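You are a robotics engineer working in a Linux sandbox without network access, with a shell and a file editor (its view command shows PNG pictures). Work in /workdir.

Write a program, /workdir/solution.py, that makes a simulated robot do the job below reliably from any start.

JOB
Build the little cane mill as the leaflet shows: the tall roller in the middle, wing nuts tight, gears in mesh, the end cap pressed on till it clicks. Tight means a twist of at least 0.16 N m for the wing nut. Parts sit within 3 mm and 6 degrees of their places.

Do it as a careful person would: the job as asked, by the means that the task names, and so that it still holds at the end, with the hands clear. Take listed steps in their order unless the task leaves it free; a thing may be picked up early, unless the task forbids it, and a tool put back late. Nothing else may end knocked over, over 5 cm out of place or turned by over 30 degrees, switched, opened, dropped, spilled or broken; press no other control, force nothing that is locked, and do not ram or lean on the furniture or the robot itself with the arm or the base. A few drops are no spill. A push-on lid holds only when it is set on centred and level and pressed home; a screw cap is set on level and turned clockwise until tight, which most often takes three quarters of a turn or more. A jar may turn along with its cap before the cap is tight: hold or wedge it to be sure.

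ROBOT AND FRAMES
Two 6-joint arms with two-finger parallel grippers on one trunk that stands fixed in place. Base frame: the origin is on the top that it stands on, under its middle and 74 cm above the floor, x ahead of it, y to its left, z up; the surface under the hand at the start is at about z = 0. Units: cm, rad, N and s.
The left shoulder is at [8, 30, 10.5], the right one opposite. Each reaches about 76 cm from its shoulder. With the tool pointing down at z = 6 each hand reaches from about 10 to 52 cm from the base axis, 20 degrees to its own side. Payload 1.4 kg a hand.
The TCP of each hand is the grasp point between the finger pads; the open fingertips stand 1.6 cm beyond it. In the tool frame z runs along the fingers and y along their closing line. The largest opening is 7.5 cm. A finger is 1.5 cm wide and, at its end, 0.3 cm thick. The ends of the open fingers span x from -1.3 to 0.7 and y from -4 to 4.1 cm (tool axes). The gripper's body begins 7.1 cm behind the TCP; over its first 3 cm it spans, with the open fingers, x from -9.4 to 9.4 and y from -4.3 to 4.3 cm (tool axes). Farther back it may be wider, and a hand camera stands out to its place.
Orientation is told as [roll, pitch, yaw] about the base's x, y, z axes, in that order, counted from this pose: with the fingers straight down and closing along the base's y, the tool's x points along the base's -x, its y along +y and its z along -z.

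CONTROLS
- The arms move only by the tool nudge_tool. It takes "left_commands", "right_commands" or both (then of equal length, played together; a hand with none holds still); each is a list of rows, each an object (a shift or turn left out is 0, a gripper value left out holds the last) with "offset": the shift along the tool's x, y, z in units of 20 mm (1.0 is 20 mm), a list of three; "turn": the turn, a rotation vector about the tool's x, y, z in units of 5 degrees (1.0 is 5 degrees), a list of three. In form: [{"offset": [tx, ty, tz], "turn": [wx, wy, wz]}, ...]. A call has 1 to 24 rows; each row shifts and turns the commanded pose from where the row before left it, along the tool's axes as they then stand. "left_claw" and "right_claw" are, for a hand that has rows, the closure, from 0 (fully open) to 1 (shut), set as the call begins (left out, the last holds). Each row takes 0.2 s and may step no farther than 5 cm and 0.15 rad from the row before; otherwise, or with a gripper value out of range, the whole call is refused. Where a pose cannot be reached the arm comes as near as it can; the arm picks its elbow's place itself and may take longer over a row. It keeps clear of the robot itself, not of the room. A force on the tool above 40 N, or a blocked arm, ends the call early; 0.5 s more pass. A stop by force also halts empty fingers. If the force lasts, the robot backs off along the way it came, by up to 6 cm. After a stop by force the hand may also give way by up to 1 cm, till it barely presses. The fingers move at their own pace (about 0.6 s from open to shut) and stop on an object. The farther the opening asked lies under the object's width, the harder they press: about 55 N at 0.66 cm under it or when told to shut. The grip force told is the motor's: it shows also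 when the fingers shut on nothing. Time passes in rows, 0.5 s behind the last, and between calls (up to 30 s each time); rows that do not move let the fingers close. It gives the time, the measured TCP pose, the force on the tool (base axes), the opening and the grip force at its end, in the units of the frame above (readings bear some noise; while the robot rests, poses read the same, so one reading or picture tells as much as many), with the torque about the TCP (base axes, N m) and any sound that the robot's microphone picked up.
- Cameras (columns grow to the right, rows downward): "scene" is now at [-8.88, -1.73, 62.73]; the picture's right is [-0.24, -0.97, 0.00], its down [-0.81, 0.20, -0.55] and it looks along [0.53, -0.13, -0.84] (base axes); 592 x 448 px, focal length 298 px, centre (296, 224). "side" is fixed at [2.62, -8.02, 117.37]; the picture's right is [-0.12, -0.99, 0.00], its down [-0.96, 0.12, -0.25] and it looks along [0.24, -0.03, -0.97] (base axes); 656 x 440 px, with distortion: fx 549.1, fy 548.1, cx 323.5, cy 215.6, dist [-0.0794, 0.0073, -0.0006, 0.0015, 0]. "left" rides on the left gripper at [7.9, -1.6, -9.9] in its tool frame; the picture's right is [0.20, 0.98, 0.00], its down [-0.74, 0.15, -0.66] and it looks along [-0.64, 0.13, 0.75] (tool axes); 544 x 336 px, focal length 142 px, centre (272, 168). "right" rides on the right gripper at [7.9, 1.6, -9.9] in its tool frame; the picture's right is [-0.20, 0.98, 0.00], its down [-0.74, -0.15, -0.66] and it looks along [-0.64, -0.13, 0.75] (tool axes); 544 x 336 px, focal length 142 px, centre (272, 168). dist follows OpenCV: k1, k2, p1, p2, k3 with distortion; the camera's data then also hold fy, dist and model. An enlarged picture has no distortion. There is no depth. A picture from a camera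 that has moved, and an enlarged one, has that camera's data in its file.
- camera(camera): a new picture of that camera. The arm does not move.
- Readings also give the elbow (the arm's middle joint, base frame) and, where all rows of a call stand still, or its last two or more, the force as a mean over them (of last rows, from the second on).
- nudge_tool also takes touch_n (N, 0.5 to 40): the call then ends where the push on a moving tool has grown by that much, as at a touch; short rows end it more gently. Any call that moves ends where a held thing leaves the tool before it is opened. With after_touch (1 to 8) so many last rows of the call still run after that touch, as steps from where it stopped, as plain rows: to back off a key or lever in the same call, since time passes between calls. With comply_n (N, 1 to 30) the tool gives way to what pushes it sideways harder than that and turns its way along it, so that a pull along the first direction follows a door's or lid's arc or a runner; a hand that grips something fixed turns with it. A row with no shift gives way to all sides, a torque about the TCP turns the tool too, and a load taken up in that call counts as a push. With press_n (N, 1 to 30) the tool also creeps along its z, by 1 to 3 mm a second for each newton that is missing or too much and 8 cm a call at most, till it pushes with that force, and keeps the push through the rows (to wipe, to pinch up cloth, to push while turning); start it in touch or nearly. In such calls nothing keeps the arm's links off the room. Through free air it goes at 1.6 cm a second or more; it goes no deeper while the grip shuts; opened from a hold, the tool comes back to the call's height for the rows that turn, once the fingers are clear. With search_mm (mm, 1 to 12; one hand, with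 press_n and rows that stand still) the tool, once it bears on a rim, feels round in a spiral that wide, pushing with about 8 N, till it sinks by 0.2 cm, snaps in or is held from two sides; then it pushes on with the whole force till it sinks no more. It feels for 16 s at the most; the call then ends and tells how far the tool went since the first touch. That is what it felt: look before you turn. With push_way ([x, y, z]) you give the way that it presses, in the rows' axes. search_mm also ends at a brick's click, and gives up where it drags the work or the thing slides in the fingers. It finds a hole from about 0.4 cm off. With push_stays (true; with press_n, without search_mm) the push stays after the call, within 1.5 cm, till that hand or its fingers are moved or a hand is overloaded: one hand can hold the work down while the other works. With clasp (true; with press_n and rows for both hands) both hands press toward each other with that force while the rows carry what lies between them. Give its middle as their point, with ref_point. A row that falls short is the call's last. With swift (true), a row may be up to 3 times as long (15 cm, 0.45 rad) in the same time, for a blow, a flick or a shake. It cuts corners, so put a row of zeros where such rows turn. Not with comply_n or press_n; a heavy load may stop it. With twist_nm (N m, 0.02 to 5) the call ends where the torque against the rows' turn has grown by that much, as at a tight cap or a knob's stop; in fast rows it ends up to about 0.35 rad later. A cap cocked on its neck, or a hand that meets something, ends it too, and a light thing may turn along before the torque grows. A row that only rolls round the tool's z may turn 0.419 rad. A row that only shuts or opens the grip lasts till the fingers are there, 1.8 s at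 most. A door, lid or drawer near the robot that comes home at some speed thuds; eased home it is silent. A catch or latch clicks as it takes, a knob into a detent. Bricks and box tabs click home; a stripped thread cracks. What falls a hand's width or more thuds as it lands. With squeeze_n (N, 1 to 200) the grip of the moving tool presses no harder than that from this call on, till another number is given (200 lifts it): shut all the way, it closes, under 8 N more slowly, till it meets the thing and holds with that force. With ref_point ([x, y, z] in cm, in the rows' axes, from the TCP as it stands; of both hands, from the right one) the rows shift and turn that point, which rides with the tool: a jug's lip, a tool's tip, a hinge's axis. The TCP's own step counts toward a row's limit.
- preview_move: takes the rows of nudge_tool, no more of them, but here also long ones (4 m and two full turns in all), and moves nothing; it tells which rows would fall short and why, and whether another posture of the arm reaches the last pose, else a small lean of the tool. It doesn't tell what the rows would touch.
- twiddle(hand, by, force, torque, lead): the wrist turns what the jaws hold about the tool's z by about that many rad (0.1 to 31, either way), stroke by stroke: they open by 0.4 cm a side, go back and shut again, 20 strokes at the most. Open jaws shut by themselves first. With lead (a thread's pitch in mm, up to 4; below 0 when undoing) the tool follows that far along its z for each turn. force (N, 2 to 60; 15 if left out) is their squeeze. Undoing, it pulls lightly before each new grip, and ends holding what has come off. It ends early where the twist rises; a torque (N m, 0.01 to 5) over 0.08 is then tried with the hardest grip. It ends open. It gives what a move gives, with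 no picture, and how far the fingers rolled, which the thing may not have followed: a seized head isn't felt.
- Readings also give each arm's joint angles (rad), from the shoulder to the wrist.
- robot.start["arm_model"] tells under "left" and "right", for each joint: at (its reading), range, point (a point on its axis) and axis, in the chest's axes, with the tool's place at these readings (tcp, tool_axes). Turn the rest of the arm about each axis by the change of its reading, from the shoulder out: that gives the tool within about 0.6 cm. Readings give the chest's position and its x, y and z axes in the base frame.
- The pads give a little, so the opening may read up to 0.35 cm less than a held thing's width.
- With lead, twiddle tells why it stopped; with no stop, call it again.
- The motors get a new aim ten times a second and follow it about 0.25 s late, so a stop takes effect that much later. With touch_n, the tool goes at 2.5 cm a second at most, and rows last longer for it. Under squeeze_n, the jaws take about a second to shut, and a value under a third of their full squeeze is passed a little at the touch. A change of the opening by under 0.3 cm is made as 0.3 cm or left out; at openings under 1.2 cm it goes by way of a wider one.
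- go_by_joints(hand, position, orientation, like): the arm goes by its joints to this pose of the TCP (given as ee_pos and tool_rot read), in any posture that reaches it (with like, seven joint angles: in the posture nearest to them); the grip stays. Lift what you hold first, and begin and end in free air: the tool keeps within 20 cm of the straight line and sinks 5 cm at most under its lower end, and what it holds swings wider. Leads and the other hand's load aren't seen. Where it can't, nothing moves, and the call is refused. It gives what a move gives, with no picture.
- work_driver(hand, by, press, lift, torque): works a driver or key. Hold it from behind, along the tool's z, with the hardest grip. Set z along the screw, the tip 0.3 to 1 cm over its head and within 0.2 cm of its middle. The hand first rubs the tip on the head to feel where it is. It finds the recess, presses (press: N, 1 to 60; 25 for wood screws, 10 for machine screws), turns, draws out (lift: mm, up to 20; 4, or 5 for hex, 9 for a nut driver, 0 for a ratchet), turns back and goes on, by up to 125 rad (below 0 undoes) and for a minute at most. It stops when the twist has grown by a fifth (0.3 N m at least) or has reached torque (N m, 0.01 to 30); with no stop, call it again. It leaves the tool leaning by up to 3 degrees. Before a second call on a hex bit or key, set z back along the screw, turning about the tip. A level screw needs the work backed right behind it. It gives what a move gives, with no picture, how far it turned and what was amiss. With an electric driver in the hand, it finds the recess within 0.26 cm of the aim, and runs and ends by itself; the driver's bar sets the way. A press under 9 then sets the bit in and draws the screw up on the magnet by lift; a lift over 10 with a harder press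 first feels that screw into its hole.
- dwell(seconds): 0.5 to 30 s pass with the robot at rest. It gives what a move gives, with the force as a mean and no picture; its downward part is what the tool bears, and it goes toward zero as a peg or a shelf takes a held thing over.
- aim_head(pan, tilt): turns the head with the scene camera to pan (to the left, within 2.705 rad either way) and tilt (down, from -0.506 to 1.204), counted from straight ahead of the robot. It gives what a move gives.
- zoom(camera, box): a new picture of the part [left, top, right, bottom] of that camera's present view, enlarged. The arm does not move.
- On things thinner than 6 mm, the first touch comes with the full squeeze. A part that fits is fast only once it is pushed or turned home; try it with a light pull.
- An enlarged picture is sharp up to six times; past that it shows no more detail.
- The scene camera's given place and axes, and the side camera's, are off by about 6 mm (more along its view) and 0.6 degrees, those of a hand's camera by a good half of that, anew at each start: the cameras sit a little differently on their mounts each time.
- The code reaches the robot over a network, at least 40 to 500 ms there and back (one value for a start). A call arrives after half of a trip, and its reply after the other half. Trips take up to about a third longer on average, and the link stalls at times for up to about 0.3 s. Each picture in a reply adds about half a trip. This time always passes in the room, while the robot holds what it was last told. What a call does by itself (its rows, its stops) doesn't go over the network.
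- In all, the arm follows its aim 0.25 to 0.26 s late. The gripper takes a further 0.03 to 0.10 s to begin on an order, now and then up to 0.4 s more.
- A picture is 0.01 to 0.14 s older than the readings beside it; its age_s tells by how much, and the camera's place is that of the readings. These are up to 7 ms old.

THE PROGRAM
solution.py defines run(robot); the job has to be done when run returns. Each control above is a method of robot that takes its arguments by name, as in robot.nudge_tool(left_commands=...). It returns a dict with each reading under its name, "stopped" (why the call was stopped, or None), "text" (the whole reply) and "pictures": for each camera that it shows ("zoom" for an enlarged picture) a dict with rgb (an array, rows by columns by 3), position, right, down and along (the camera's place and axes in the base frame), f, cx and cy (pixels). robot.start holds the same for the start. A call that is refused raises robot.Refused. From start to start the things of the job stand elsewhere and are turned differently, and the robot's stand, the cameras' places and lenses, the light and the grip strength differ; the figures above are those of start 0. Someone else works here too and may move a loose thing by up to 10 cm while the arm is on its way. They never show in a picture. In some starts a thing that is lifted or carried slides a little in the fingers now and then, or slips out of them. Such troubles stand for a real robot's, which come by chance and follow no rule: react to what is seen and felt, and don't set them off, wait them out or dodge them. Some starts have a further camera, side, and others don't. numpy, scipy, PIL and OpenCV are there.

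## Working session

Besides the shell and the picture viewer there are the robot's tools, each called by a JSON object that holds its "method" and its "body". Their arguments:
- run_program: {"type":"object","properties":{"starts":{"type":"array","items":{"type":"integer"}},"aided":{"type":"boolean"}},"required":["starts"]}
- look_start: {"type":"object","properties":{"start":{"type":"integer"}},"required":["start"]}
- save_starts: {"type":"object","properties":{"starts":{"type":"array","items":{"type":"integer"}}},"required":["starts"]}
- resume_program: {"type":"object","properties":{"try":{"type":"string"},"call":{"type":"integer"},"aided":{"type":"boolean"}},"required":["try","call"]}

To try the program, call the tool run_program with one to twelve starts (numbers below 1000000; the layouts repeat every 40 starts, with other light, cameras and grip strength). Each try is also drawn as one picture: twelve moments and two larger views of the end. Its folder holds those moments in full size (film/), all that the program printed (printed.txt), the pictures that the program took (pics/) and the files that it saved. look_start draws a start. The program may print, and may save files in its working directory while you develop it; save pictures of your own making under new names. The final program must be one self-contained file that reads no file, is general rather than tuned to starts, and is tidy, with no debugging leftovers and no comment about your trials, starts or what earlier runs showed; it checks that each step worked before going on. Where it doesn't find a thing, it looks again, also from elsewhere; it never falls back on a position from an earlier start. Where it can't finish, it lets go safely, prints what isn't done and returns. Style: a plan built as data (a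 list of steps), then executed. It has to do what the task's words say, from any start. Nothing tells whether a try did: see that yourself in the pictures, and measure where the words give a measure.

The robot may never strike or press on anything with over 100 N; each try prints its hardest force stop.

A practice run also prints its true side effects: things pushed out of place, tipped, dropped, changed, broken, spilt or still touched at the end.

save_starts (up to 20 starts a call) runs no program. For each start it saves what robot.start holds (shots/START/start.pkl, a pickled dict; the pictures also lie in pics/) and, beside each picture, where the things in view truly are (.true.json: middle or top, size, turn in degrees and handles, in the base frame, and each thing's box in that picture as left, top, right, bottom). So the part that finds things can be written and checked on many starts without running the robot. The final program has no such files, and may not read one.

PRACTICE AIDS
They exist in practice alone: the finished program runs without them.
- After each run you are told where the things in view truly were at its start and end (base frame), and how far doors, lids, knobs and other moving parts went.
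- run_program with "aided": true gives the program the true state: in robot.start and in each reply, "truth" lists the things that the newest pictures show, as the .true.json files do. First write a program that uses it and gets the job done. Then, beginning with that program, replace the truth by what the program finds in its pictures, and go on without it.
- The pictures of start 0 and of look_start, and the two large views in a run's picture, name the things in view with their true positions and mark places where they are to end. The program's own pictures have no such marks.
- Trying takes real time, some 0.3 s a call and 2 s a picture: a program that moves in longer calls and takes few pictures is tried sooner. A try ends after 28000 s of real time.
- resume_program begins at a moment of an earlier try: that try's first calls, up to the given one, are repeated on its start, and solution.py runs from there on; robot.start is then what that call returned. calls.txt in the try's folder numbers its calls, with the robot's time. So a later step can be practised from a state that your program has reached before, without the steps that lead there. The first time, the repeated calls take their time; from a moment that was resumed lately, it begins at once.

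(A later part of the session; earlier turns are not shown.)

```bash
cd /workdir && sed -n 287,432p runs/044_start173/log.txt | cut -c1-215
```

```text
 584 1375 CK step put on the bridge
 584 1376 route put on the bridge right 3.8 [15.01 -0.01  1.3 ] tilt 0 w 4.60 lean 25 [ 0.   -0.43  1.45]
 589 1382 sight bridge [0.76 0.78 0.8 ] [361, 450, 256] part [-0.04  0.01  0.06] tool [0.05 0.14 0.14]
 594 1386 at grip None [ 0.02 -0.02 -0.  ] open 6.40/6.40 [-1.7, 0.8, 0.0]
 595 1391 gripped 4.58 of 4.60 56.9 [0.5, 0.7, 0.3]
 596 1395 lifted [-0.8, -0.3, -4.7] 4.58 [0.03 0.03 3.19] [-0.01  0.03 -0.   -0.1  -0.11  0.12]
 599 1397 held bridge [0.65 0.  ] [0.65 0.75 0.78] [312, 450, 183] place [ 0.03  0.07 -0.08] [-0.09 -0.11  0.07] tool [-0.08  0.14 -0.05] 0.3
 603 1403 held bridge [0.72 0.  ] [0.72 0.8  0.79] [311, 450, 166] place [ 0.    0.   -0.01] [0.01 0.46 0.03] tool [0.17 0.18 0.07] 0.4
 603 1403 CK over put on the bridge
 607 1406 held bridge [0.65 0.6 ] [0.53 0.71 0.8  0.79] [146, 326, 450, 166] place [-0.01  0.    0.03] [-0.09  0.38  0.06] tool [0.22 0.15 0.06] 0.5
 607 1406   off [-0.14 -0.19  1.22] [0.53 0.8  0.21]
 613 1412 held bridge [0.65 0.6 ] [0.52 0.71 0.79 0.78] [146, 326, 450, 174] place [-0.01 -0.    0.01] [ 0.02  0.08 -0.01] tool [-0.09  0.04 -0.05] 0.1
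 613 1412   off [ 0.11 -0.03  0.28] [-0.12 -0.24 -0.3 ]
 613 1412 CK lined
 614 1414    down 0 [-0.18  0.03  2.27] [0.13 0.22 0.1 ] [4.1, 0.0, -0.1] 
 615 1416    down 0 [-0.09  0.01  1.34] [0.22 0.1  0.17] [1.6, 0.7, -1.4] 
 616 1419    down 0 [-0.14 -0.02 -0.08] [0.14 0.23 0.22] [1.8, 0.4, -2.3] 
 620 1422 held bridge [0.65 0.54] [0.57 0.68 0.78 0.8 ] [124, 303, 450, 167] place [ 0.    0.01 -0.  ] [0.03 0.08 0.05] tool [ 0.03 -0.02  0.03] 0.2
 620 1422   off [0.22 0.07 0.51] [ -0.2   -0.13 -14.83]
 625 1430 held bridge [0.61 0.57] [0.61 0.61 0.73 0.74] [119, 299, 450, 178] place [ 0.01 -0.   -0.01] [-0.06 -0.16 -0.04] tool [-0.04  0.01  0.03] 0.1
 625 1430   off [ 0.06 -0.02  0.38] [ 0.2   0.2  -0.43]
 625 1430 CK lined
 626 1433    down 0 [0.06 0.   2.82] [ 0.17 -0.08  0.31] [1.9, 0.3, -1.4] 
 627 1436    down 0 [ 0.03 -0.07  2.26] [ 0.06 -0.07  0.31] [2.3, 0.3, -0.6] 
 628 1440    down 0 [ 0.02 -0.06  1.05] [ 0.23 -0.07  0.42] [1.9, 0.0, -0.2] 
 629 1447    down 0 [-0.   -0.01  0.42] [ 0.27 -0.54  0.36] [0.2, -0.9, 15.3] 
 630 1453    down 3 [ 0.03 -0.08  0.46] [ 0.23 -0.28  0.32] [0.9, -0.2, 10.3] 
 631 1458    down 6 [ 0.   -0.05  0.43] [ 0.17 -0.07  0.42] [-1.8, 0.1, 10.0] 
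 632 1464    down 9 [ 0.01 -0.05  0.39] [0.06 0.08 0.33] [-2.1, -1.2, 13.7] 
 633 1469    down 12 [-0.01 -0.09  0.36] [ 0.06 -0.07  0.42] [-0.4, -0.8, 16.4] 
 638 1489 held bridge [0.59 0.52] [0.57 0.59 0.74 0.76] [144, 314, 450, 181] place [-0.02 -0.01 -0.04] [ 2.89 -0.33 -0.09] tool [-0.04  0.07 -0.11] 0.2
 638 1489   off [-0.01  0.05  0.81] [ 2.69 -0.46  0.84]
 644 1503 held bridge [0.62 0.53] [0.59 0.64 0.74 0.75] [124, 292, 450, 183] place [ 0.01  0.   -0.01] [-0.03 -0.02  0.06] tool [-0.   -0.01  0.03] 0.2
 644 1504   off [-0.02  0.08  0.35] [-0.31  0.21  0.37]
 644 1504 CK lined
 645 1508    down 0 [-0.06 -0.    2.64] [ 0.18 -0.13 -0.1 ] [-2.9, 0.1, -4.9] 
 646 1513    down 0 [-0.03 -0.01  1.36] [ 0.18 -0.13 -0.1 ] [1.3, -0.6, -1.8] 
 647 1518    down 0 [-0.06  0.15  0.45] [ 0.8  -0.5  -0.02] [1.0, -1.0, 9.1] 
 648 1523    down 0 [-0.05  0.08  0.41] [ 0.8  -0.6  -0.19] [0.9, -1.4, 15.5] 
 649 1530    down 3 [-0.07  0.1   0.45] [ 0.75 -0.39 -0.08] [0.5, -0.9, 9.2] 
 650 1535    down 6 [-0.06  0.07  0.41] [ 0.58 -0.24 -0.05] [-2.0, -1.4, 10.7] 
 651 1540    down 9 [-0.07  0.01  0.36] [ 0.46 -0.39 -0.07] [0.2, -0.3, 19.3] 
 652 1546    down 12 [-0.09  0.    0.26] [ 0.4  -0.39 -0.07] [-2.3, -1.0, 19.3] 
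 654 1559 opened [-0.22 -0.01 -0.15] [ 0.48 -0.56 -0.28]
 658 1562 seen bridge [0.63 0.51] [0.63 0.7  0.74] [282, 450, 207] place [0.   0.05 0.52] [-2.54 -0.   -0.35] tool [0.04 0.04 0.04] 0.1
 659 1563 TRUE [([32.5, -22.0, 12.3], -90.0, 3)]
 659 1563 TROUBLE the bridge doesn't sit right 
 659 1563 CK step put on the bridge
 663 1569 mill 0.60 [222, 224] [-0.04  0.02 -0.  ] -0.02
 665 1571    still bridge 0.71 [300, 300] [-0.04  0.02  0.03]
 667 1572    still crank 0.54 [300, 300] [ 0.04 -0.03 -0.05]
 669 1573    still wing nut 0.54 [219, 300] [ 0.02 -0.   -0.02]
 671 1574    still wing nut 0.58 [164, 300] [-0.01  0.01  0.02]
 673 1575    still end cap 0.63 [131, 261] [-0.   -0.01 -0.  ]
 675 1577    still gear 0.52 [163, 300] [-0.  0.  0.]
 677 1578    still gear 0.55 [190, 300] [-0.01 -0.    0.01]
 679 1579    still gear 0.60 [183, 300] [ 0.02 -0.01 -0.02]
 679 1579 CK step put on the bridge
 679 1579 route put on the bridge left 4.6 [ 0.    0.05 11.07] tilt 3 w 4.60 lean 42 [0.   2.92 0.37]
 685 1588 sight bridge [0.68 0.69 0.69] [260, 447, 334] part [-0.01  0.01 -0.  ] tool [0.01 0.03 0.18]
 688 1590 at grip None [ 0.04 -0.01 -0.02] open 6.47/6.40 [4.0, -6.2, 1.2]
 689 1596 gripped 4.58 of 4.60 57.2 [0.2, 0.0, 0.8]
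 690 1602 lifted [-3.1, 6.9, -5.9] 4.58 [-0.12 -0.01  3.61] [-0.13 -1.04  1.19 -0.96 -0.12 -0.06]
 696 1608 held bridge [0.58 0.  ] [0.58 0.77 0.77] [263, 428, 360] place [-0.22 -0.02 -0.02] [-0.18  0.25 -0.01] tool [-0.13  0.17 -0.16] 0.3
 700 1611 held bridge [0.59 0.  ] [0.59 0.77 0.77] [262, 431, 358] place [-0.  0. -0.] [-0.   -0.01 -0.  ] tool [-0.09  0.09 -0.27] 0.5
 700 1611 CK over put on the bridge
 704 1615 held bridge [0.57 0.46] [0.59 0.55 0.76 0.77] [208, 299, 431, 357] place [0.01 0.01 0.01] [0.07 0.01 0.06] tool [-0.09  0.09 -0.24] 0.4
 704 1615   off [-0.05  0.16  0.49] [ 1.15  0.24 -0.07]
 711 1621 held bridge [0.57 0.52] [0.59 0.55 0.75 0.76] [207, 299, 416, 359] place [-0.    0.01  0.  ] [-0.01  0.03  0.03] tool [ 0.01 -0.01  0.06] 0.0
 711 1621   off [-0.04  0.01  0.01] [0.23 0.21 0.11]
 711 1621 CK lined
 712 1623    down 0 [0.02 0.01 2.26] [0.12 0.22 0.11] [2.7, -4.5, -0.3] 
 713 1624    down 0 [-0.01 -0.    1.42] [0.24 0.21 0.11] [-1.8, 2.1, -5.2] 
 714 1625    down 0 [ 0.04 -0.03  0.24] [0.12 0.13 0.14] [2.1, -3.3, -1.0] 
 718 1628 held bridge [0.61 0.33] [0.6  0.61 0.75 0.74] [145, 237, 407, 359] place [ 0. -0. -0.] [ 0.02 -0.03 -0.02] tool [ 0.03 -0.06  0.02] 0.0
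 718 1629 held bridge [0.58 0.41] [0.57 0.58 0.74 0.74] [145, 236, 407, 358] place [0.   0.06 0.01] [0.02 0.   0.31] tool [-0.03 -0.05  0.06] 0.4
 718 1629   off [-0.07 -0.07  0.84] [ 0.14 -0.1   0.14]
 723 1636 held bridge [0.56 0.32] [0.54 0.57 0.7  0.72] [161, 251, 410, 359] place [ 0.   -0.07 -0.  ] [ 0.02 -0.09 -0.34] tool [-0.03  0.03  0.05] 0.4
 723 1637 held bridge [0.51 0.36] [0.46 0.54 0.21 0.2 ] [173, 263, 391, 360] place [ 0.   -0.05 -0.  ] [ 0.01 -0.03 -0.26] tool [-0.06 -0.56  1.03] 0.6
 723 1637   off [-0.12 -0.6   1.38] [-0.13 -0.57 -0.12]
 730 1657 held bridge [0.59 0.2 ] [0.57 0.59 0.21 0.23] [147, 237, 402, 357] place [0.   0.01 0.  ] [0.06 0.03 0.07] tool [-0.03  0.26  0.06] 0.2
 730 1658 held bridge [0.53 0.35] [0.49 0.55 0.06 0.03] [168, 259, 402, 360] place [-0.   -0.02 -0.  ] [ 0.06  0.02 -0.13] tool [-0.11 -0.56  0.94] 1.3
 730 1658   off [-0.14 -0.85  1.41] [-1.64 -0.1   0.49]
 737 1689 held bridge [0.59 0.18] [0.54 0.63 0.07 0.04] [127, 214, 413, 359] place [0.02 0.04 0.04] [ 1.08 -0.11  0.46] tool [-0.08 -0.04  0.06] 0.1
 737 1690 held bridge [0.53 0.35] [0.47 0.58 0.08 0.03] [168, 255, 393, 360] place [0.02 0.05 0.04] [ 1.09 -0.12  0.54] tool [-0.12 -0.28  0.92] 1.2
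 737 1690   off [-0.04 -0.84  1.61] [-1.1  -0.04  1.5 ]
 744 1720 held bridge [0.62 0.26] [0.69 0.59 0.08 0.05] [101, 192, 401, 362] place [-0.22  0.18 -0.16] [ 0.62 -0.69  2.09] tool [ 0.01  0.06 -0.1 ] 0.0
 744 1721 held bridge [0.6  0.29] [0.7  0.54 0.07 0.09] [152, 242, 380, 354] place [-0.21 -0.   -0.16] [ 0.64 -0.67  0.43] tool [0.01 0.39 0.38] 1.2
 744 1722 held bridge [0.59 0.29] [0.68 0.53 0.09 0.07] [120, 215, 414, 374] place [-0.22 -0.03 -0.16] [ 0.61 -0.72  4.48] tool [-0.06  0.29 -0.1 ] 1.1
 744 1724 held bridge [0.24 0.15] [0.24 0.24 0.09 0.11] [101, 213, 337, 312] place [-0.18 -0.1   0.11] [-2.67 -4.19 -3.28] tool [ 0.66  0.31 -0.66] 1.3
 744 1725 held bridge [0.5  0.08] [0.6  0.44 0.06 0.09] [212, 312, 353, 327] place [ 0.24 -0.31  0.54] [18.68  0.6  -8.97] tool [0.2  0.03 0.51] 1.2
 744 1726 held bridge [0.12 0.18] [0.07 0.16 0.06 0.06] [53, 84, 136, 201] place [0.62 0.55 0.2 ] [7.29 2.53 3.47] tool [ 0.66  0.26 -0.42] 1.1
 744 1728 held bridge [0.14 0.08] [0.11 0.15 0.09 0.06] [61, 190, 407, 367] place [ 0.19 -0.09  0.53] [ 0.19  3.79 -1.45] tool [ 0.27  0.1  -1.17] 0.3
 744 1729 held bridge [0.17 0.17] [0.1  0.2  0.09 0.06] [30, 66, 50, 118] place [ 0.14  0.5  -0.19] [ 4.41  0.77 11.01] tool [ 0.65  0.34 -0.37] 0.5
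 744 1731 held bridge [0.15 0.25] [0.1  0.18 0.07 0.08] [62, 103, 371, 350] place [ 0.22 -0.08  0.65] [ 6.64 -0.19 -1.64] tool [ 0.25 -0.51 -0.89] 0.4
 744 1732 held bridge [0.62 0.26] [0.69 0.59 0.08 0.05] [101, 192, 401, 362] place [-0.22  0.18 -0.16] [ 0.62 -0.69  2.09] tool [ 0.01  0.06 -0.1 ] 0.0
 744 1732   off [ 0.13 -0.52  0.94] [-1.45 -1.09  1.54]
 751 1798 held bridge [0.67 0.27] [0.73 0.64 0.07 0.06] [105, 199, 404, 368] place [0.05 0.09 0.08] [ 0.35 -0.02  1.63] tool [-0.02 -0.12  0.17] 0.3
 751 1799 held bridge [0.67 0.31] [0.73 0.63 0.06 0.07] [134, 227, 382, 354] place [0.03 0.01 0.1 ] [ 0.33 -0.    1.27] tool [0.07 0.24 0.79] 1.9
 751 1800 held bridge [0.57 0.29] [0.65 0.52 0.1  0.26] [206, 300, 401, 356] place [ 0.03 -0.37  0.1 ] [ 0.33  0.01 -0.72] tool [-0.49  0.9   0.53] 1.1
 751 1801 held bridge [0.55 0.18] [0.69 0.52 0.05 0.19] [26, 117, 450, 380] place [-1.21 -0.37 -1.33] [-17.63   0.68  -0.8 ] tool [-0.06 -0.58 -1.72] 0.6
 751 1802 held bridge [0.54 0.32] [0.68 0.45 0.18 0.48] [193, 280, 450, 396] place [ 0.34 -0.13  0.94] [18.33 -0.55 -1.65] tool [-0.87  0.28 -0.39] 1.7
 751 1804 held bridge [0.31 0.27] [0.25 0.35 0.11 0.09] [22, 29, 243, 227] place [ 0.05 -0.17 -0.07] [0.37 1.32 6.84] tool [-0.02 -0.4  -1.61] 0.8
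 751 1805 held bridge [0.09 0.09] [0.06 0.11 0.11 0.06] [79, 141, 391, 345] place [ 0.05 -0.28  0.19] [-4.18  3.56 -3.63] tool [ 0.14 -0.29  0.17] 0.9
 751 1806 held bridge [0.49 0.28] [0.5  0.49 0.06 0.11] [8, 18, 142, 153] place [ 0.13 -0.12  0.04] [ 4.97 -6.82  3.02] tool [-0.02 -0.35 -1.72] 0.6
 751 1807 held bridge [0.15 0.51] [0.06 0.19 0.08 0.07] [45, 129, 397, 325] place [-0.16 -0.63 -0.13] [-0.34 -1.08 -6.37] tool [-0.13  0.44 -1.73] 1.0
 751 1808 held bridge [0.7  0.41] [0.73 0.69 0.23 0.27] [75, 169, 438, 366] place [ 0.02 -0.1   0.1 ] [ 0.33 -0.    0.72] tool [ 0.19  0.11 -0.19] 0.8
 751 1808   off [-0.05  0.17 -1.26] [-1.48 -0.1  -0.21]
 754 1869 CK lined
 755 1873    down 0 [0.03 0.23 2.88] [-0.21  0.14 -0.38] [-1.9, -25.9, -1.0] 
 756 1880    down 3 [0.06 0.32 2.8 ] [ 0.19  0.09 -0.46] [-8.4, -17.3, -6.6] 
 757 1887    down 6 [0.05 0.38 2.58] [-0.1   0.01 -0.14] [-3.2, -26.4, 0.7] 
 758 1893    down 6 [0.08 0.41 2.46] [-0.1   0.05 -0.01] [-4.9, -25.3, 0.6] 
 759 1899    down 6 [0.1  0.44 2.35] [ 0.01 -0.04  0.07] [-7.5, -21.6, -1.3] 
 760 1905    down 6 [0.08 0.46 2.33] [-0.21  0.29 -0.03] [-4.7, -24.3, -0.7] 
 761 1912    down 9 [0.07 0.51 2.12] [-0.09  0.12  0.25] [-3.6, -24.1, 4.1] 
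 762 1918    down 9 [0.07 0.55 1.92] [-0.26  0.48  0.1 ] [-5.0, -23.0, 4.4] 
 763 1923    down 9 [0.07 0.57 1.85] [-0.21  0.44  0.09] [-4.7, -23.3, 4.3] 
 764 1930    down 12 [0.07 0.63 1.64] [-0.22  0.13  0.13] [-6.6, -21.8, 5.2] 
 765 1935    down 12 [0.05 0.65 1.6 ] [-0.38  0.41  0.01] [-5.5, -21.6, 7.3] 
 770 1958 held bridge [0.57 0.15] [0.52 0.61 0.28 0.26] [156, 249, 450, 375] place [-0.1  -0.04  0.18] [-3.85  0.64 -1.41] tool [ 0.06  0.15 -0.3 ] 0.5
 770 1960 held bridge [0.47 0.19] [0.41 0.51 0.28 0.38] [198, 291, 450, 385] place [-0.1  -0.04  0.18] [-3.84  0.65 -1.44] tool [-0.46  0.25  0.47] 1.6
 770 1961 held bridge [0.48 0.3 ] [0.54 0.43 0.1  0.07] [210, 295, 393, 395] place [-0.22  1.16 -0.16] [-1.4  19.13 11.39] tool [-0.1  -0.79  0.08] 1.7
 770 1963 held bridge [0.18 0.15] [0.13 0.2  0.08 0.15] [65, 163, 397, 352] place [-0.5   0.26 -0.24] [-7.42  4.44 -3.93] tool [ 0.09  0.16 -1.05] 0.9
 770 1964 held bridge [0.59 0.12] [0.54 0.62 0.68 0.74] [151, 244, 450, 372] place [ 0.23 -0.04  1.04] [14.14 -0.19 -1.47] tool [ 0.23  0.1  -0.76] 1.7
 770 1965 held bridge [0.1  0.15] [0.09 0.11 0.08 0.08] [61, 85, 211, 214] place [-0.08  0.05  0.22] [ 1.92 -0.9   6.38] tool [ 0.12  0.3  -0.06] 1.2
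 770 1967 held bridge [0.07 0.09] [0.06 0.08 0.11 0.07] [115, 184, 387, 377] place [ 0.06 -0.08  0.03] [-0.15 -0.63  1.22] tool [ 0.42 -0.08 -0.07] 0.5
 770 1968 held bridge [0.13 0.16] [0.13 0.13 0.12 0.13] [32, 49, 113, 114] place [-0.08  0.05  0.18] [ 2.   -6.13  3.82] tool [ 0.16  0.17 -0.46] 1.2
 770 1969 held bridge [0.1  0.08] [0.06 0.12 0.07 0.09] [81, 159, 365, 399] place [ 0.04  0.37 -0.01] [1.25 2.83 3.24] tool [-0.35 -0.84 -0.44] 0.4
 770 1971 held bridge [0.57 0.15] [0.52 0.61 0.28 0.26] [156, 249, 450, 375] place [-0.1  -0.04  0.18] [-3.85  0.64 -1.41] tool [ 0.06  0.15 -0.3 ] 0.5
 770 1971 TROUBLE the bridge in the hand can't be made out 
 770 1971 CK step put on the bridge
 776 2066    down 0 [ 0.07 -0.56  3.31] [-2.24 -0.29 -0.34] [0.9, 1.2, 13.6] 
 777 2071    down 3 [ 0.02 -0.36  3.28] [-1.23  0.48 -0.57] [-2.4, 5.6, 6.2] 
 779 2082 opened [-0.26  0.02 -0.17] [ 0.1  -0.59 -0.53]
 784 2089 mill 0.30 [450, 347] [-0.06  1.4   0.  ] -3.06
 784 2090    still king roller 0.19 [248, 217] [ 0.06  0.37 -0.08]
 784 2090    still side roller 0.11 [180, 165] [-0.19 -0.18 -0.06]
 784 2090    still side roller 0.27 [216, 170] [-0.18  0.38 -0.07]
 784 2090    still spacer 0.16 [125, 72] [-0.2  -0.29 -0.02]
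 784 2090    still spacer 0.28 [138, 80] [ 0.16 -0.35  0.01]
 789 2098    still king roller 0.20 [138, 254, 0] [0.02 0.06 0.  ]
 789 2098 TROUBLE the king roller is no longer in its place 
 789 2098 CK step put in the tall roller
 793 2104 mill 0.28 [450, 398] [-0.06  1.4   0.  ] -3.06
 793 2104    still side roller 0.16 [212, 167] [-0.21 -0.23 -0.07]
```

```bash
cd /workdir && ls runs/044_start173/dbg | awk -F_ '$1>640 && $1<730' | tr '\n' ' '; ls runs/044_start173/pics | awk -F_ '$1>=654 && $1<664' | tr '\n' ' '; cat mont.py; for d in runs/04[1-4]_*; do awk '/CK step put on the bridge/{f=1} /CK step start/{f=0} f&&/down/{l=l" "$4":"$0} END{print FILENAME}' $d/log.txt >/dev/null; done; python3 - <<'E'
import glob,re
for d in sorted(glob.glob('/workdir/runs/04[124]_*')):
    f=0; out=[]
    for l in open(d+'/log.txt'):
        if 'CK step put on the bridge' in l: f=1
        if 'CK step start' in l: f=0
        m=re.search(r'down (\d+) \[(.*?)\] \[(.*?)\] \[(.*?)\]',l)
        if f and m: out.append('%s:%.2f/%.0f'%(m[1],float(m[2].split()[2]),float(m[4].split(',')[2])))
    print(d[-12:],' '.join(out[-7:]))
E
```

```text
0644_held.jpg 0658_held.jpg 0685_sight.jpg 0696_held.jpg 0700_held.jpg 0704_held.jpg 0711_held.jpg 0718_held.jpg 0723_held.jpg 654_zoom.json 654_zoom.png 655_zoom.json 655_zoom.png 656_zoom.json 656_zoom.png 660_zoom.json 660_zoom.png 661_zoom.json 661_zoom.png 662_zoom.json 662_zoom.png 663_zoom.json 663_zoom.png import sys, cv2, numpy as np
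def mont(files,out,cols=2,scale=1.0):
    ims=[cv2.imread(f) if isinstance(f,str) else f for f in files]
    ims=[cv2.resize(i,None,fx=scale,fy=scale,interpolation=cv2.INTER_CUBIC if scale>1 else cv2.INTER_AREA) for i in ims]
    h=max(i.shape[0] for i in ims); w=max(i.shape[1] for i in ims)
    rows=(len(ims)+cols-1)//cols
    M=np.zeros((rows*h,cols*w,3),np.uint8)
    for k,i in enumerate(ims):
        M[k//cols*h:k//cols*h+i.shape[0],k%cols*w:k%cols*w+i.shape[1]]=i
    cv2.imwrite(out,M)
if __name__=='__main__':
    mont(sys.argv[4:],sys.argv[1],int(sys.argv[2]),float(sys.argv[3]))
041_start106 
041_start110 
041_start117 
/041_start80 
/041_start81 0:2.95/-4 0:2.53/-1 0:1.31/-2 0:0.53/8 0:0.47/15 3:0.51/11 6:0.19/2
/041_start82 
/041_start83 0:0.31/-1 0:-0.05/-1 0:2.75/-1 0:2.22/-1 0:1.04/-1 0:0.04/5 3:0.01/3
/041_start89 0:2.78/-2 0:2.38/-2 0:1.11/-1 0:0.90/10 3:0.57/-1 0:0.20/5 3:0.13/3
042_start124 0:1.15/-0 0:0.45/7 0:0.44/8 3:0.45/3 6:0.42/9 9:0.33/11 12:0.28/15
042_start125 0:2.91/-2 0:2.49/-1 0:1.43/-2 0:0.49/3 0:0.43/11 3:0.40/1 6:0.20/1
042_start126 0:0.23/-1 0:2.91/-2 0:2.54/-3 0:1.40/-1 0:0.26/-1 0:0.12/4 3:0.08/4
042_start131 12:0.58/19 0:2.80/-1 0:2.35/-2 0:1.33/-2 0:0.36/-3 0:0.03/0 3:-0.06/5
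042_start133 0:-0.02/-2 0:2.83/-1 0:2.42/-2 0:1.30/-1 0:0.40/4 0:0.27/2 3:0.21/0
042_start135 0:-0.02/-2 0:2.90/-2 0:2.52/-2 0:1.35/-1 0:0.25/-2 0:0.04/2 3:-0.02/4
042_start138 
042_start158 0:-0.08/-1 0:2.81/-2 0:2.35/-1 0:1.23/-2 0:0.22/1 0:0.18/1 3:0.12/-2
044_start166 0:0.37/-2 0:-0.04/-5 0:2.72/-1 0:2.22/-1 0:1.06/-2 0:0.06/1 3:0.00/3
044_start171 
044_start173 9:2.12/4 9:1.92/4 9:1.85/4 12:1.64/5 12:1.60/7 0:3.31/14 3:3.28/6
044_start175 0:2.54/-3 0:1.55/-2 0:0.95/8 3:0.72/-2 3:0.41/-3 0:0.14/-0 3:0.04/-0
044_start178 0:0.10/0 0:2.87/-1 0:2.40/-1 0:1.34/-1 0:0.24/-1 0:0.10/-0 3:0.01/4
044_start183 0:1.39/-1 0:0.20/-2 0:2.71/-2 0:2.09/-3 0:0.98/4 0:0.06/0 3:0.02/-2
044_start194 9:0.86/10 12:0.82/16 0:2.86/-1 0:2.35/-1 0:1.15/-1 0:0.04/4 3:-0.01/4
044_start195 
```

```bash
cd /workdir && python3 mont.py tmp/m.png 2 1.3 runs/044_start173/pics/654_zoom.png runs/044_start173/pics/655_zoom.png runs/044_start173/pics/656_zoom.png runs/044_start173/pics/662_zoom.png; for r in 044_start194 042_start131 042_start124; do echo $r; awk '/CK step put on the bridge/{f=1} /CK step start/{f=0} f&&/down| off|TRUE|seen/' runs/$r/log.txt | cut -c1-130; done
```

```text
044_start194
 570 1354   off [0.02 0.08 1.25] [ 0.02  0.48 -0.19]
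 575 1359   off [0.03 0.02 0.27] [ 0.23  0.03 -0.09]
 576 1361    down 0 [0.02 0.05 2.32] [0.18 0.35 0.01] [2.4, 2.2, -0.8] 
 577 1362    down 0 [-0.03  0.02  1.4 ] [0.06 0.34 0.01] [2.6, 2.9, -0.3] 
 578 1364    down 0 [-0.06  0.04  0.11] [0.06 0.34 0.12] [1.6, 1.5, -1.3] 
 582 1367   off [ 0.09 -0.08  0.64] [-0.01 -0.09  0.11]
 589 1374   off [ 0.09 -0.02  0.31] [-0.04  0.02  0.02]
 590 1375    down 0 [0.   0.09 2.94] [ 0.09 -0.02  0.02] [-1.0, -0.1, -3.1] 
 591 1379    down 0 [0.01 0.01 2.51] [-0.08  0.02 -0.06] [0.9, 1.8, -2.2] 
 592 1383    down 0 [-0.02  0.06  1.42] [-0.02  0.03  0.05] [2.1, 0.4, -0.4] 
 593 1391    down 0 [-0.08  0.13  0.95] [ 0.74 -0.41  0.21] [0.8, -2.5, 15.7] 
 594 1398    down 3 [-0.06  0.14  1.01] [0.38 0.04 0.21] [0.7, 0.5, 8.7] 
 595 1407    down 6 [-0.09  0.13  0.98] [ 0.21 -0.01  0.31] [-2.2, -3.0, 5.4] 
 596 1415    down 9 [-0.09  0.04  0.93] [0.1  0.03 0.16] [0.9, 0.3, 11.5] 
 597 1423    down 12 [-0.12  0.01  0.89] [-0.02 -0.13  0.21] [-1.5, -3.2, 14.4] 
 602 1438   off [-0.05 -0.1   0.95] [0.09 0.39 0.26]
 607 1443   off [0.05 0.06 0.29] [0.16 0.15 0.16]
 608 1446    down 0 [-0.04  0.05  2.77] [0.18 0.11 0.1 ] [0.7, 0.9, -1.7] 
 609 1448    down 0 [-0.03  0.07  2.17] [ 0.17  0.11 -0.01] [1.6, 1.3, -1.4] 
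 610 1453    down 0 [-0.03  0.12  0.99] [0.35 0.12 0.1 ] [3.0, 0.3, 0.8] 
 611 1459    down 0 [-0.12  0.16  0.44] [ 0.87 -0.33  0.15] [-2.6, -4.0, 12.1] 
 612 1466    down 3 [-0.15  0.13  0.47] [0.75 0.02 0.15] [0.2, -2.7, 9.5] 
 613 1473    down 6 [-0.13  0.06  0.43] [0.52 0.38 0.1 ] [-1.6, -2.5, 8.6] 
 614 1480    down 9 [-0.12  0.    0.37] [0.47 0.01 0.05] [-1.6, -0.9, 14.7] 
 615 1487    down 12 [-0.13 -0.05  0.31] [ 0.47  0.22 -0.03] [-2.4, -3.0, 18.6] 
 620 1509   off [ 0.05 -0.24  0.79] [-3.05  0.08 -0.27]
 626 1523   off [ 0.01 -0.06  0.37] [-0.37 -0.14 -0.17]
 627 1533    down 0 [-0.03  0.09  2.88] [-0.03  0.03  0.2 ] [0.3, 0.5, -2.2] 
 628 1540    down 0 [-0.03  0.06  2.44] [-0.03  0.25  0.17] [1.3, 1.6, -2.1] 
 629 1549    down 0 [-0.02  0.03  1.28] [-0.04  0.19  0.04] [0.9, 1.2, -2.6] 
 630 1557    down 0 [-0.04  0.09  0.55] [ 0.37 -0.27  0.11] [0.7, -0.3, 13.0] 
 631 1563    down 0 [-0.05  0.1   0.53] [ 0.43 -0.48  0.14] [-0.4, -0.4, 14.7] 
 632 1572    down 3 [-0.04  0.13  0.55] [0.37 0.2  0.14] [-1.9, -2.0, 4.7] 
 633 1578    down 6 [-0.09  0.14  0.52] [ 0.25 -0.02  0.17] [1.9, 0.4, 11.4] 
 634 1584    down 9 [-0.03  0.08  0.48] [0.08 0.13 0.01] [-2.9, -1.6, 12.1] 
 635 1591    down 12 [-0.05  0.02  0.39] [0.08 0.13 0.01] [-2.6, -1.8, 18.6] 
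 640 1611   off [0.12 0.25 0.69] [ 3.5  -0.42  0.57]
 647 1630   off [0.   0.03 0.2 ] [ 0.13 -0.07 -0.17]
 648 1639    down 0 [-0.07  0.01  2.84] [0.04 0.08 0.11] [3.1, 0.8, 0.7] 
 649 1645    down 0 [-0.08 -0.06  2.44] [-0.01 -0.02  0.01] [1.7, 0.2, 0.6] 
 650 1653    down 0 [-0.08 -0.07  1.38] [-0.13  0.18  0.05] [0.5, 0.0, -1.5] 
 651 1660    down 0 [-0.11 -0.06  0.88] [ 0.46 -0.31  0.07] [-0.4, -3.4, 16.3] 
 652 1667    down 3 [-0.08 -0.11  0.97] [ 0.22  0.09 -0.  ] [0.0, -1.8, 7.8] 
 653 1674    down 6 [-0.1  -0.13  0.93] [ 0.29 -0.27  0.04] [0.7, -0.9, 11.8] 
 654 1681    down 9 [-0.07 -0.21  0.86] [-0.07  0.08 -0.11] [-2.5, -3.9, 10.3] 
 655 1687    down 12 [-0.13 -0.21  0.82] [-0.07  0.08  0.  ] [-2.3, -3.8, 15.8] 
 660 1702   off [-0.19 -0.1   0.81] [ 0.1   0.25 -0.06]
 665 1708   off [ 0.07 -0.05  0.35] [-0.15 -0.12  0.17]
 666 1711    down 0 [-0.03  0.02  2.86] [ 0.33 -0.13  0.15] [2.2, 1.8, -0.6] 
 667 1715    down 0 [-0.07  0.07  2.35] [ 0.21 -0.04  0.2 ] [1.8, 1.1, -1.3] 
 668 1721    down 0 [0.01 0.02 1.15] [ 0.33 -0.09  0.06] [1.1, 1.6, -1.0] 
 669 1727    down 0 [-0.06  0.1   0.04] [ 0.44 -0.13  0.15] [0.8, 0.4, 3.5] 
 670 1732    down 3 [-0.06  0.1  -0.01] [ 0.21 -0.04  0.26] [-0.7, -1.2, 3.7] 
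 676 1742 seen bridge [0.63 0.53] [0.63 0.72 0.63] [285, 448, 138] place [-0.08 -0.01  0.03] [-0.14  0.44  0.15] tool [ 0.06  0.01
 677 1744 TRUE [([27.5, -7.0, 11.8], -90.0, 0)]
042_start131
 750 2038   off [0.04 0.1  1.09] [-0.41 -0.81  0.37]
 755 2045   off [0.05 0.02 0.28] [-0.15  0.28  0.14]
 756 2047    down 0 [ 0.12 -0.1   2.39] [ 0.03  0.23 -0.11] [1.7, 0.9, -1.7] 
 757 2049    down 0 [0.09 0.03 1.48] [ 0.02  0.06 -0.06] [1.4, 0.9, -2.8] 
 758 2052    down 0 [ 0.06 -0.01  0.32] [ 0.02  0.17 -0.02] [2.0, -0.3, -1.3] 
 759 2054    down 0 [ 0.08 -0.05 -0.14] [ 0.14  0.06 -0.18] [1.2, 0.3, -0.4] 
 763 2060   off [-0.05 -0.11  0.39] [ 0.05  0.24 -0.27]
 769 2073   off [ 0.   -0.    0.34] [ 0.   -0.    0.09]
 770 2077    down 0 [0.03 0.04 2.83] [-0.   -0.11  0.04] [0.2, 0.4, -1.9] 
 771 2079    down 0 [-0.02  0.11  2.19] [-0.   -0.12  0.1 ] [2.5, -1.2, -1.8] 
 772 2086    down 0 [0.05 0.04 1.  ] [ 0.12 -0.27  0.04] [3.6, -0.5, 3.1] 
 773 2092    down 0 [-0.05  0.16  0.85] [ 1.5  -0.7   0.58] [-0.9, -9.3, 19.4] 
 774 2100    down 3 [-0.01  0.08  0.92] [ 1.1  -0.23  0.44] [0.9, -4.0, 5.7] 
 775 2108    down 6 [-0.02 -0.    0.84] [ 0.52 -0.2   0.29] [-3.5, -2.9, 5.4] 
 776 2116    down 9 [-0.03 -0.02  0.75] [ 0.29 -0.47  0.3 ] [-1.8, -4.2, 12.8] 
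 777 2125    down 12 [-0.01 -0.06  0.62] [ 0.24 -0.36  0.28] [-1.3, -1.6, 21.0] 
 778 2132    down 12 [-0.03 -0.04  0.58] [ 0.23 -0.31  0.31] [-2.2, -5.0, 19.4] 
 783 2156   off [-0.    0.04  0.54] [-0.67 -0.47 -0.06]
 788 2167   off [-0.04  0.02  0.37] [ 0.29 -0.12  0.39]
 789 2170    down 0 [-0.01  0.03  2.8 ] [ 0.29  0.11 -0.25] [2.1, 0.5, -1.2] 
 790 2173    down 0 [-0.02  0.03  2.35] [ 0.29  0.06 -0.27] [-1.1, 0.5, -1.9] 
 791 2178    down 0 [-0.02 -0.    1.33] [ 0.29  0.06 -0.27] [-0.8, 0.3, -1.7] 
 792 2181    down 0 [-0.11  0.08  0.36] [ 0.29  0.1  -0.25] [-1.1, -0.3, -2.9] 
 793 2187    down 0 [-0.08  0.05  0.03] [ 0.29  0.32 -0.16] [-2.3, 0.3, 0.1] 
 794 2193    down 3 [-0.04 -0.04 -0.06] [ 0.06  0.33 -0.16] [-0.5, 0.5, 4.8] 
 800 2207 seen bridge [0.68 0.57] [0.68 0.71 0.58] [308, 425, 300] place [-0.02 -0.03  0.03] [-0.01 -0.77 -0.01] tool [0.06 0.06 0
 801 2208 TRUE [([32.5, -12.0, 11.8], -90.0, 0)]
042_start124
 577 1497   off [-0.09 -0.07  1.07] [ 0.22 -0.06 -0.16]
 582 1506   off [0.04 0.02 0.3 ] [ 0.21  0.57 -0.2 ]
 587 1514   off [ 0.1  -0.07  0.33] [-0.01  0.66  0.12]
 588 1517    down 0 [-0.02 -0.01  2.47] [0.02 0.23 0.19] [0.7, 0.1, -1.7] 
 589 1519    down 0 [ 0.   -0.02  1.48] [-0.1   0.38  0.16] [1.9, 2.1, -1.8] 
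 590 1521    down 0 [ 0.07 -0.01  0.34] [-0.1   0.38  0.16] [2.9, 1.7, -1.6] 
 591 1523    down 0 [ 0.02  0.06 -0.11] [-0.09  0.28  0.21] [4.4, 2.4, -1.0] 
 595 1527   off [0.02 0.03 0.36] [ 0.15 -0.64  0.11]
 600 1534   off [-0.05  0.07  0.34] [-0.1  -0.01 -0.11]
 601 1537    down 0 [0.02 0.06 2.81] [ 0.11  0.02 -0.11] [1.1, 0.9, -2.6] 
 602 1540    down 0 [0.03 0.02 2.3 ] [ 0.11  0.07 -0.2 ] [3.2, 1.6, -1.2] 
 603 1544    down 0 [0.03 0.   1.15] [ 0.    0.16 -0.26] [1.8, 1.6, -0.5] 
 604 1551    down 0 [-0.03  0.04  0.45] [ 0.53 -0.17 -0.21] [1.8, -1.7, 6.9] 
 605 1556    down 0 [-0.03  0.04  0.44] [ 0.53 -0.27 -0.15] [1.6, -0.9, 7.9] 
 606 1562    down 3 [ 0.02 -0.01  0.45] [ 0.12 -0.18 -0.11] [-2.3, -4.0, 2.6] 
 607 1568    down 6 [ 0.13 -0.13  0.42] [ 0.01 -0.18 -0.35] [0.9, 1.2, 9.1] 
 608 1576    down 9 [ 0.19 -0.22  0.33] [-0.16 -0.39 -0.36] [-3.0, -2.2, 10.7] 
 609 1583    down 12 [ 0.18 -0.21  0.28] [-0.26 -0.54 -0.4 ] [-3.2, -2.4, 15.1] 
 615 1598 seen bridge [0.65 0.56] [0.65 0.67 0.55] [290, 450, 232] place [-0.04  0.05  0.02] [-0.05  0.46  0.03] tool [-0.15  0.2 
 616 1599 TRUE [([32.6, -1.9, 11.8], -90.0, 0)]
```

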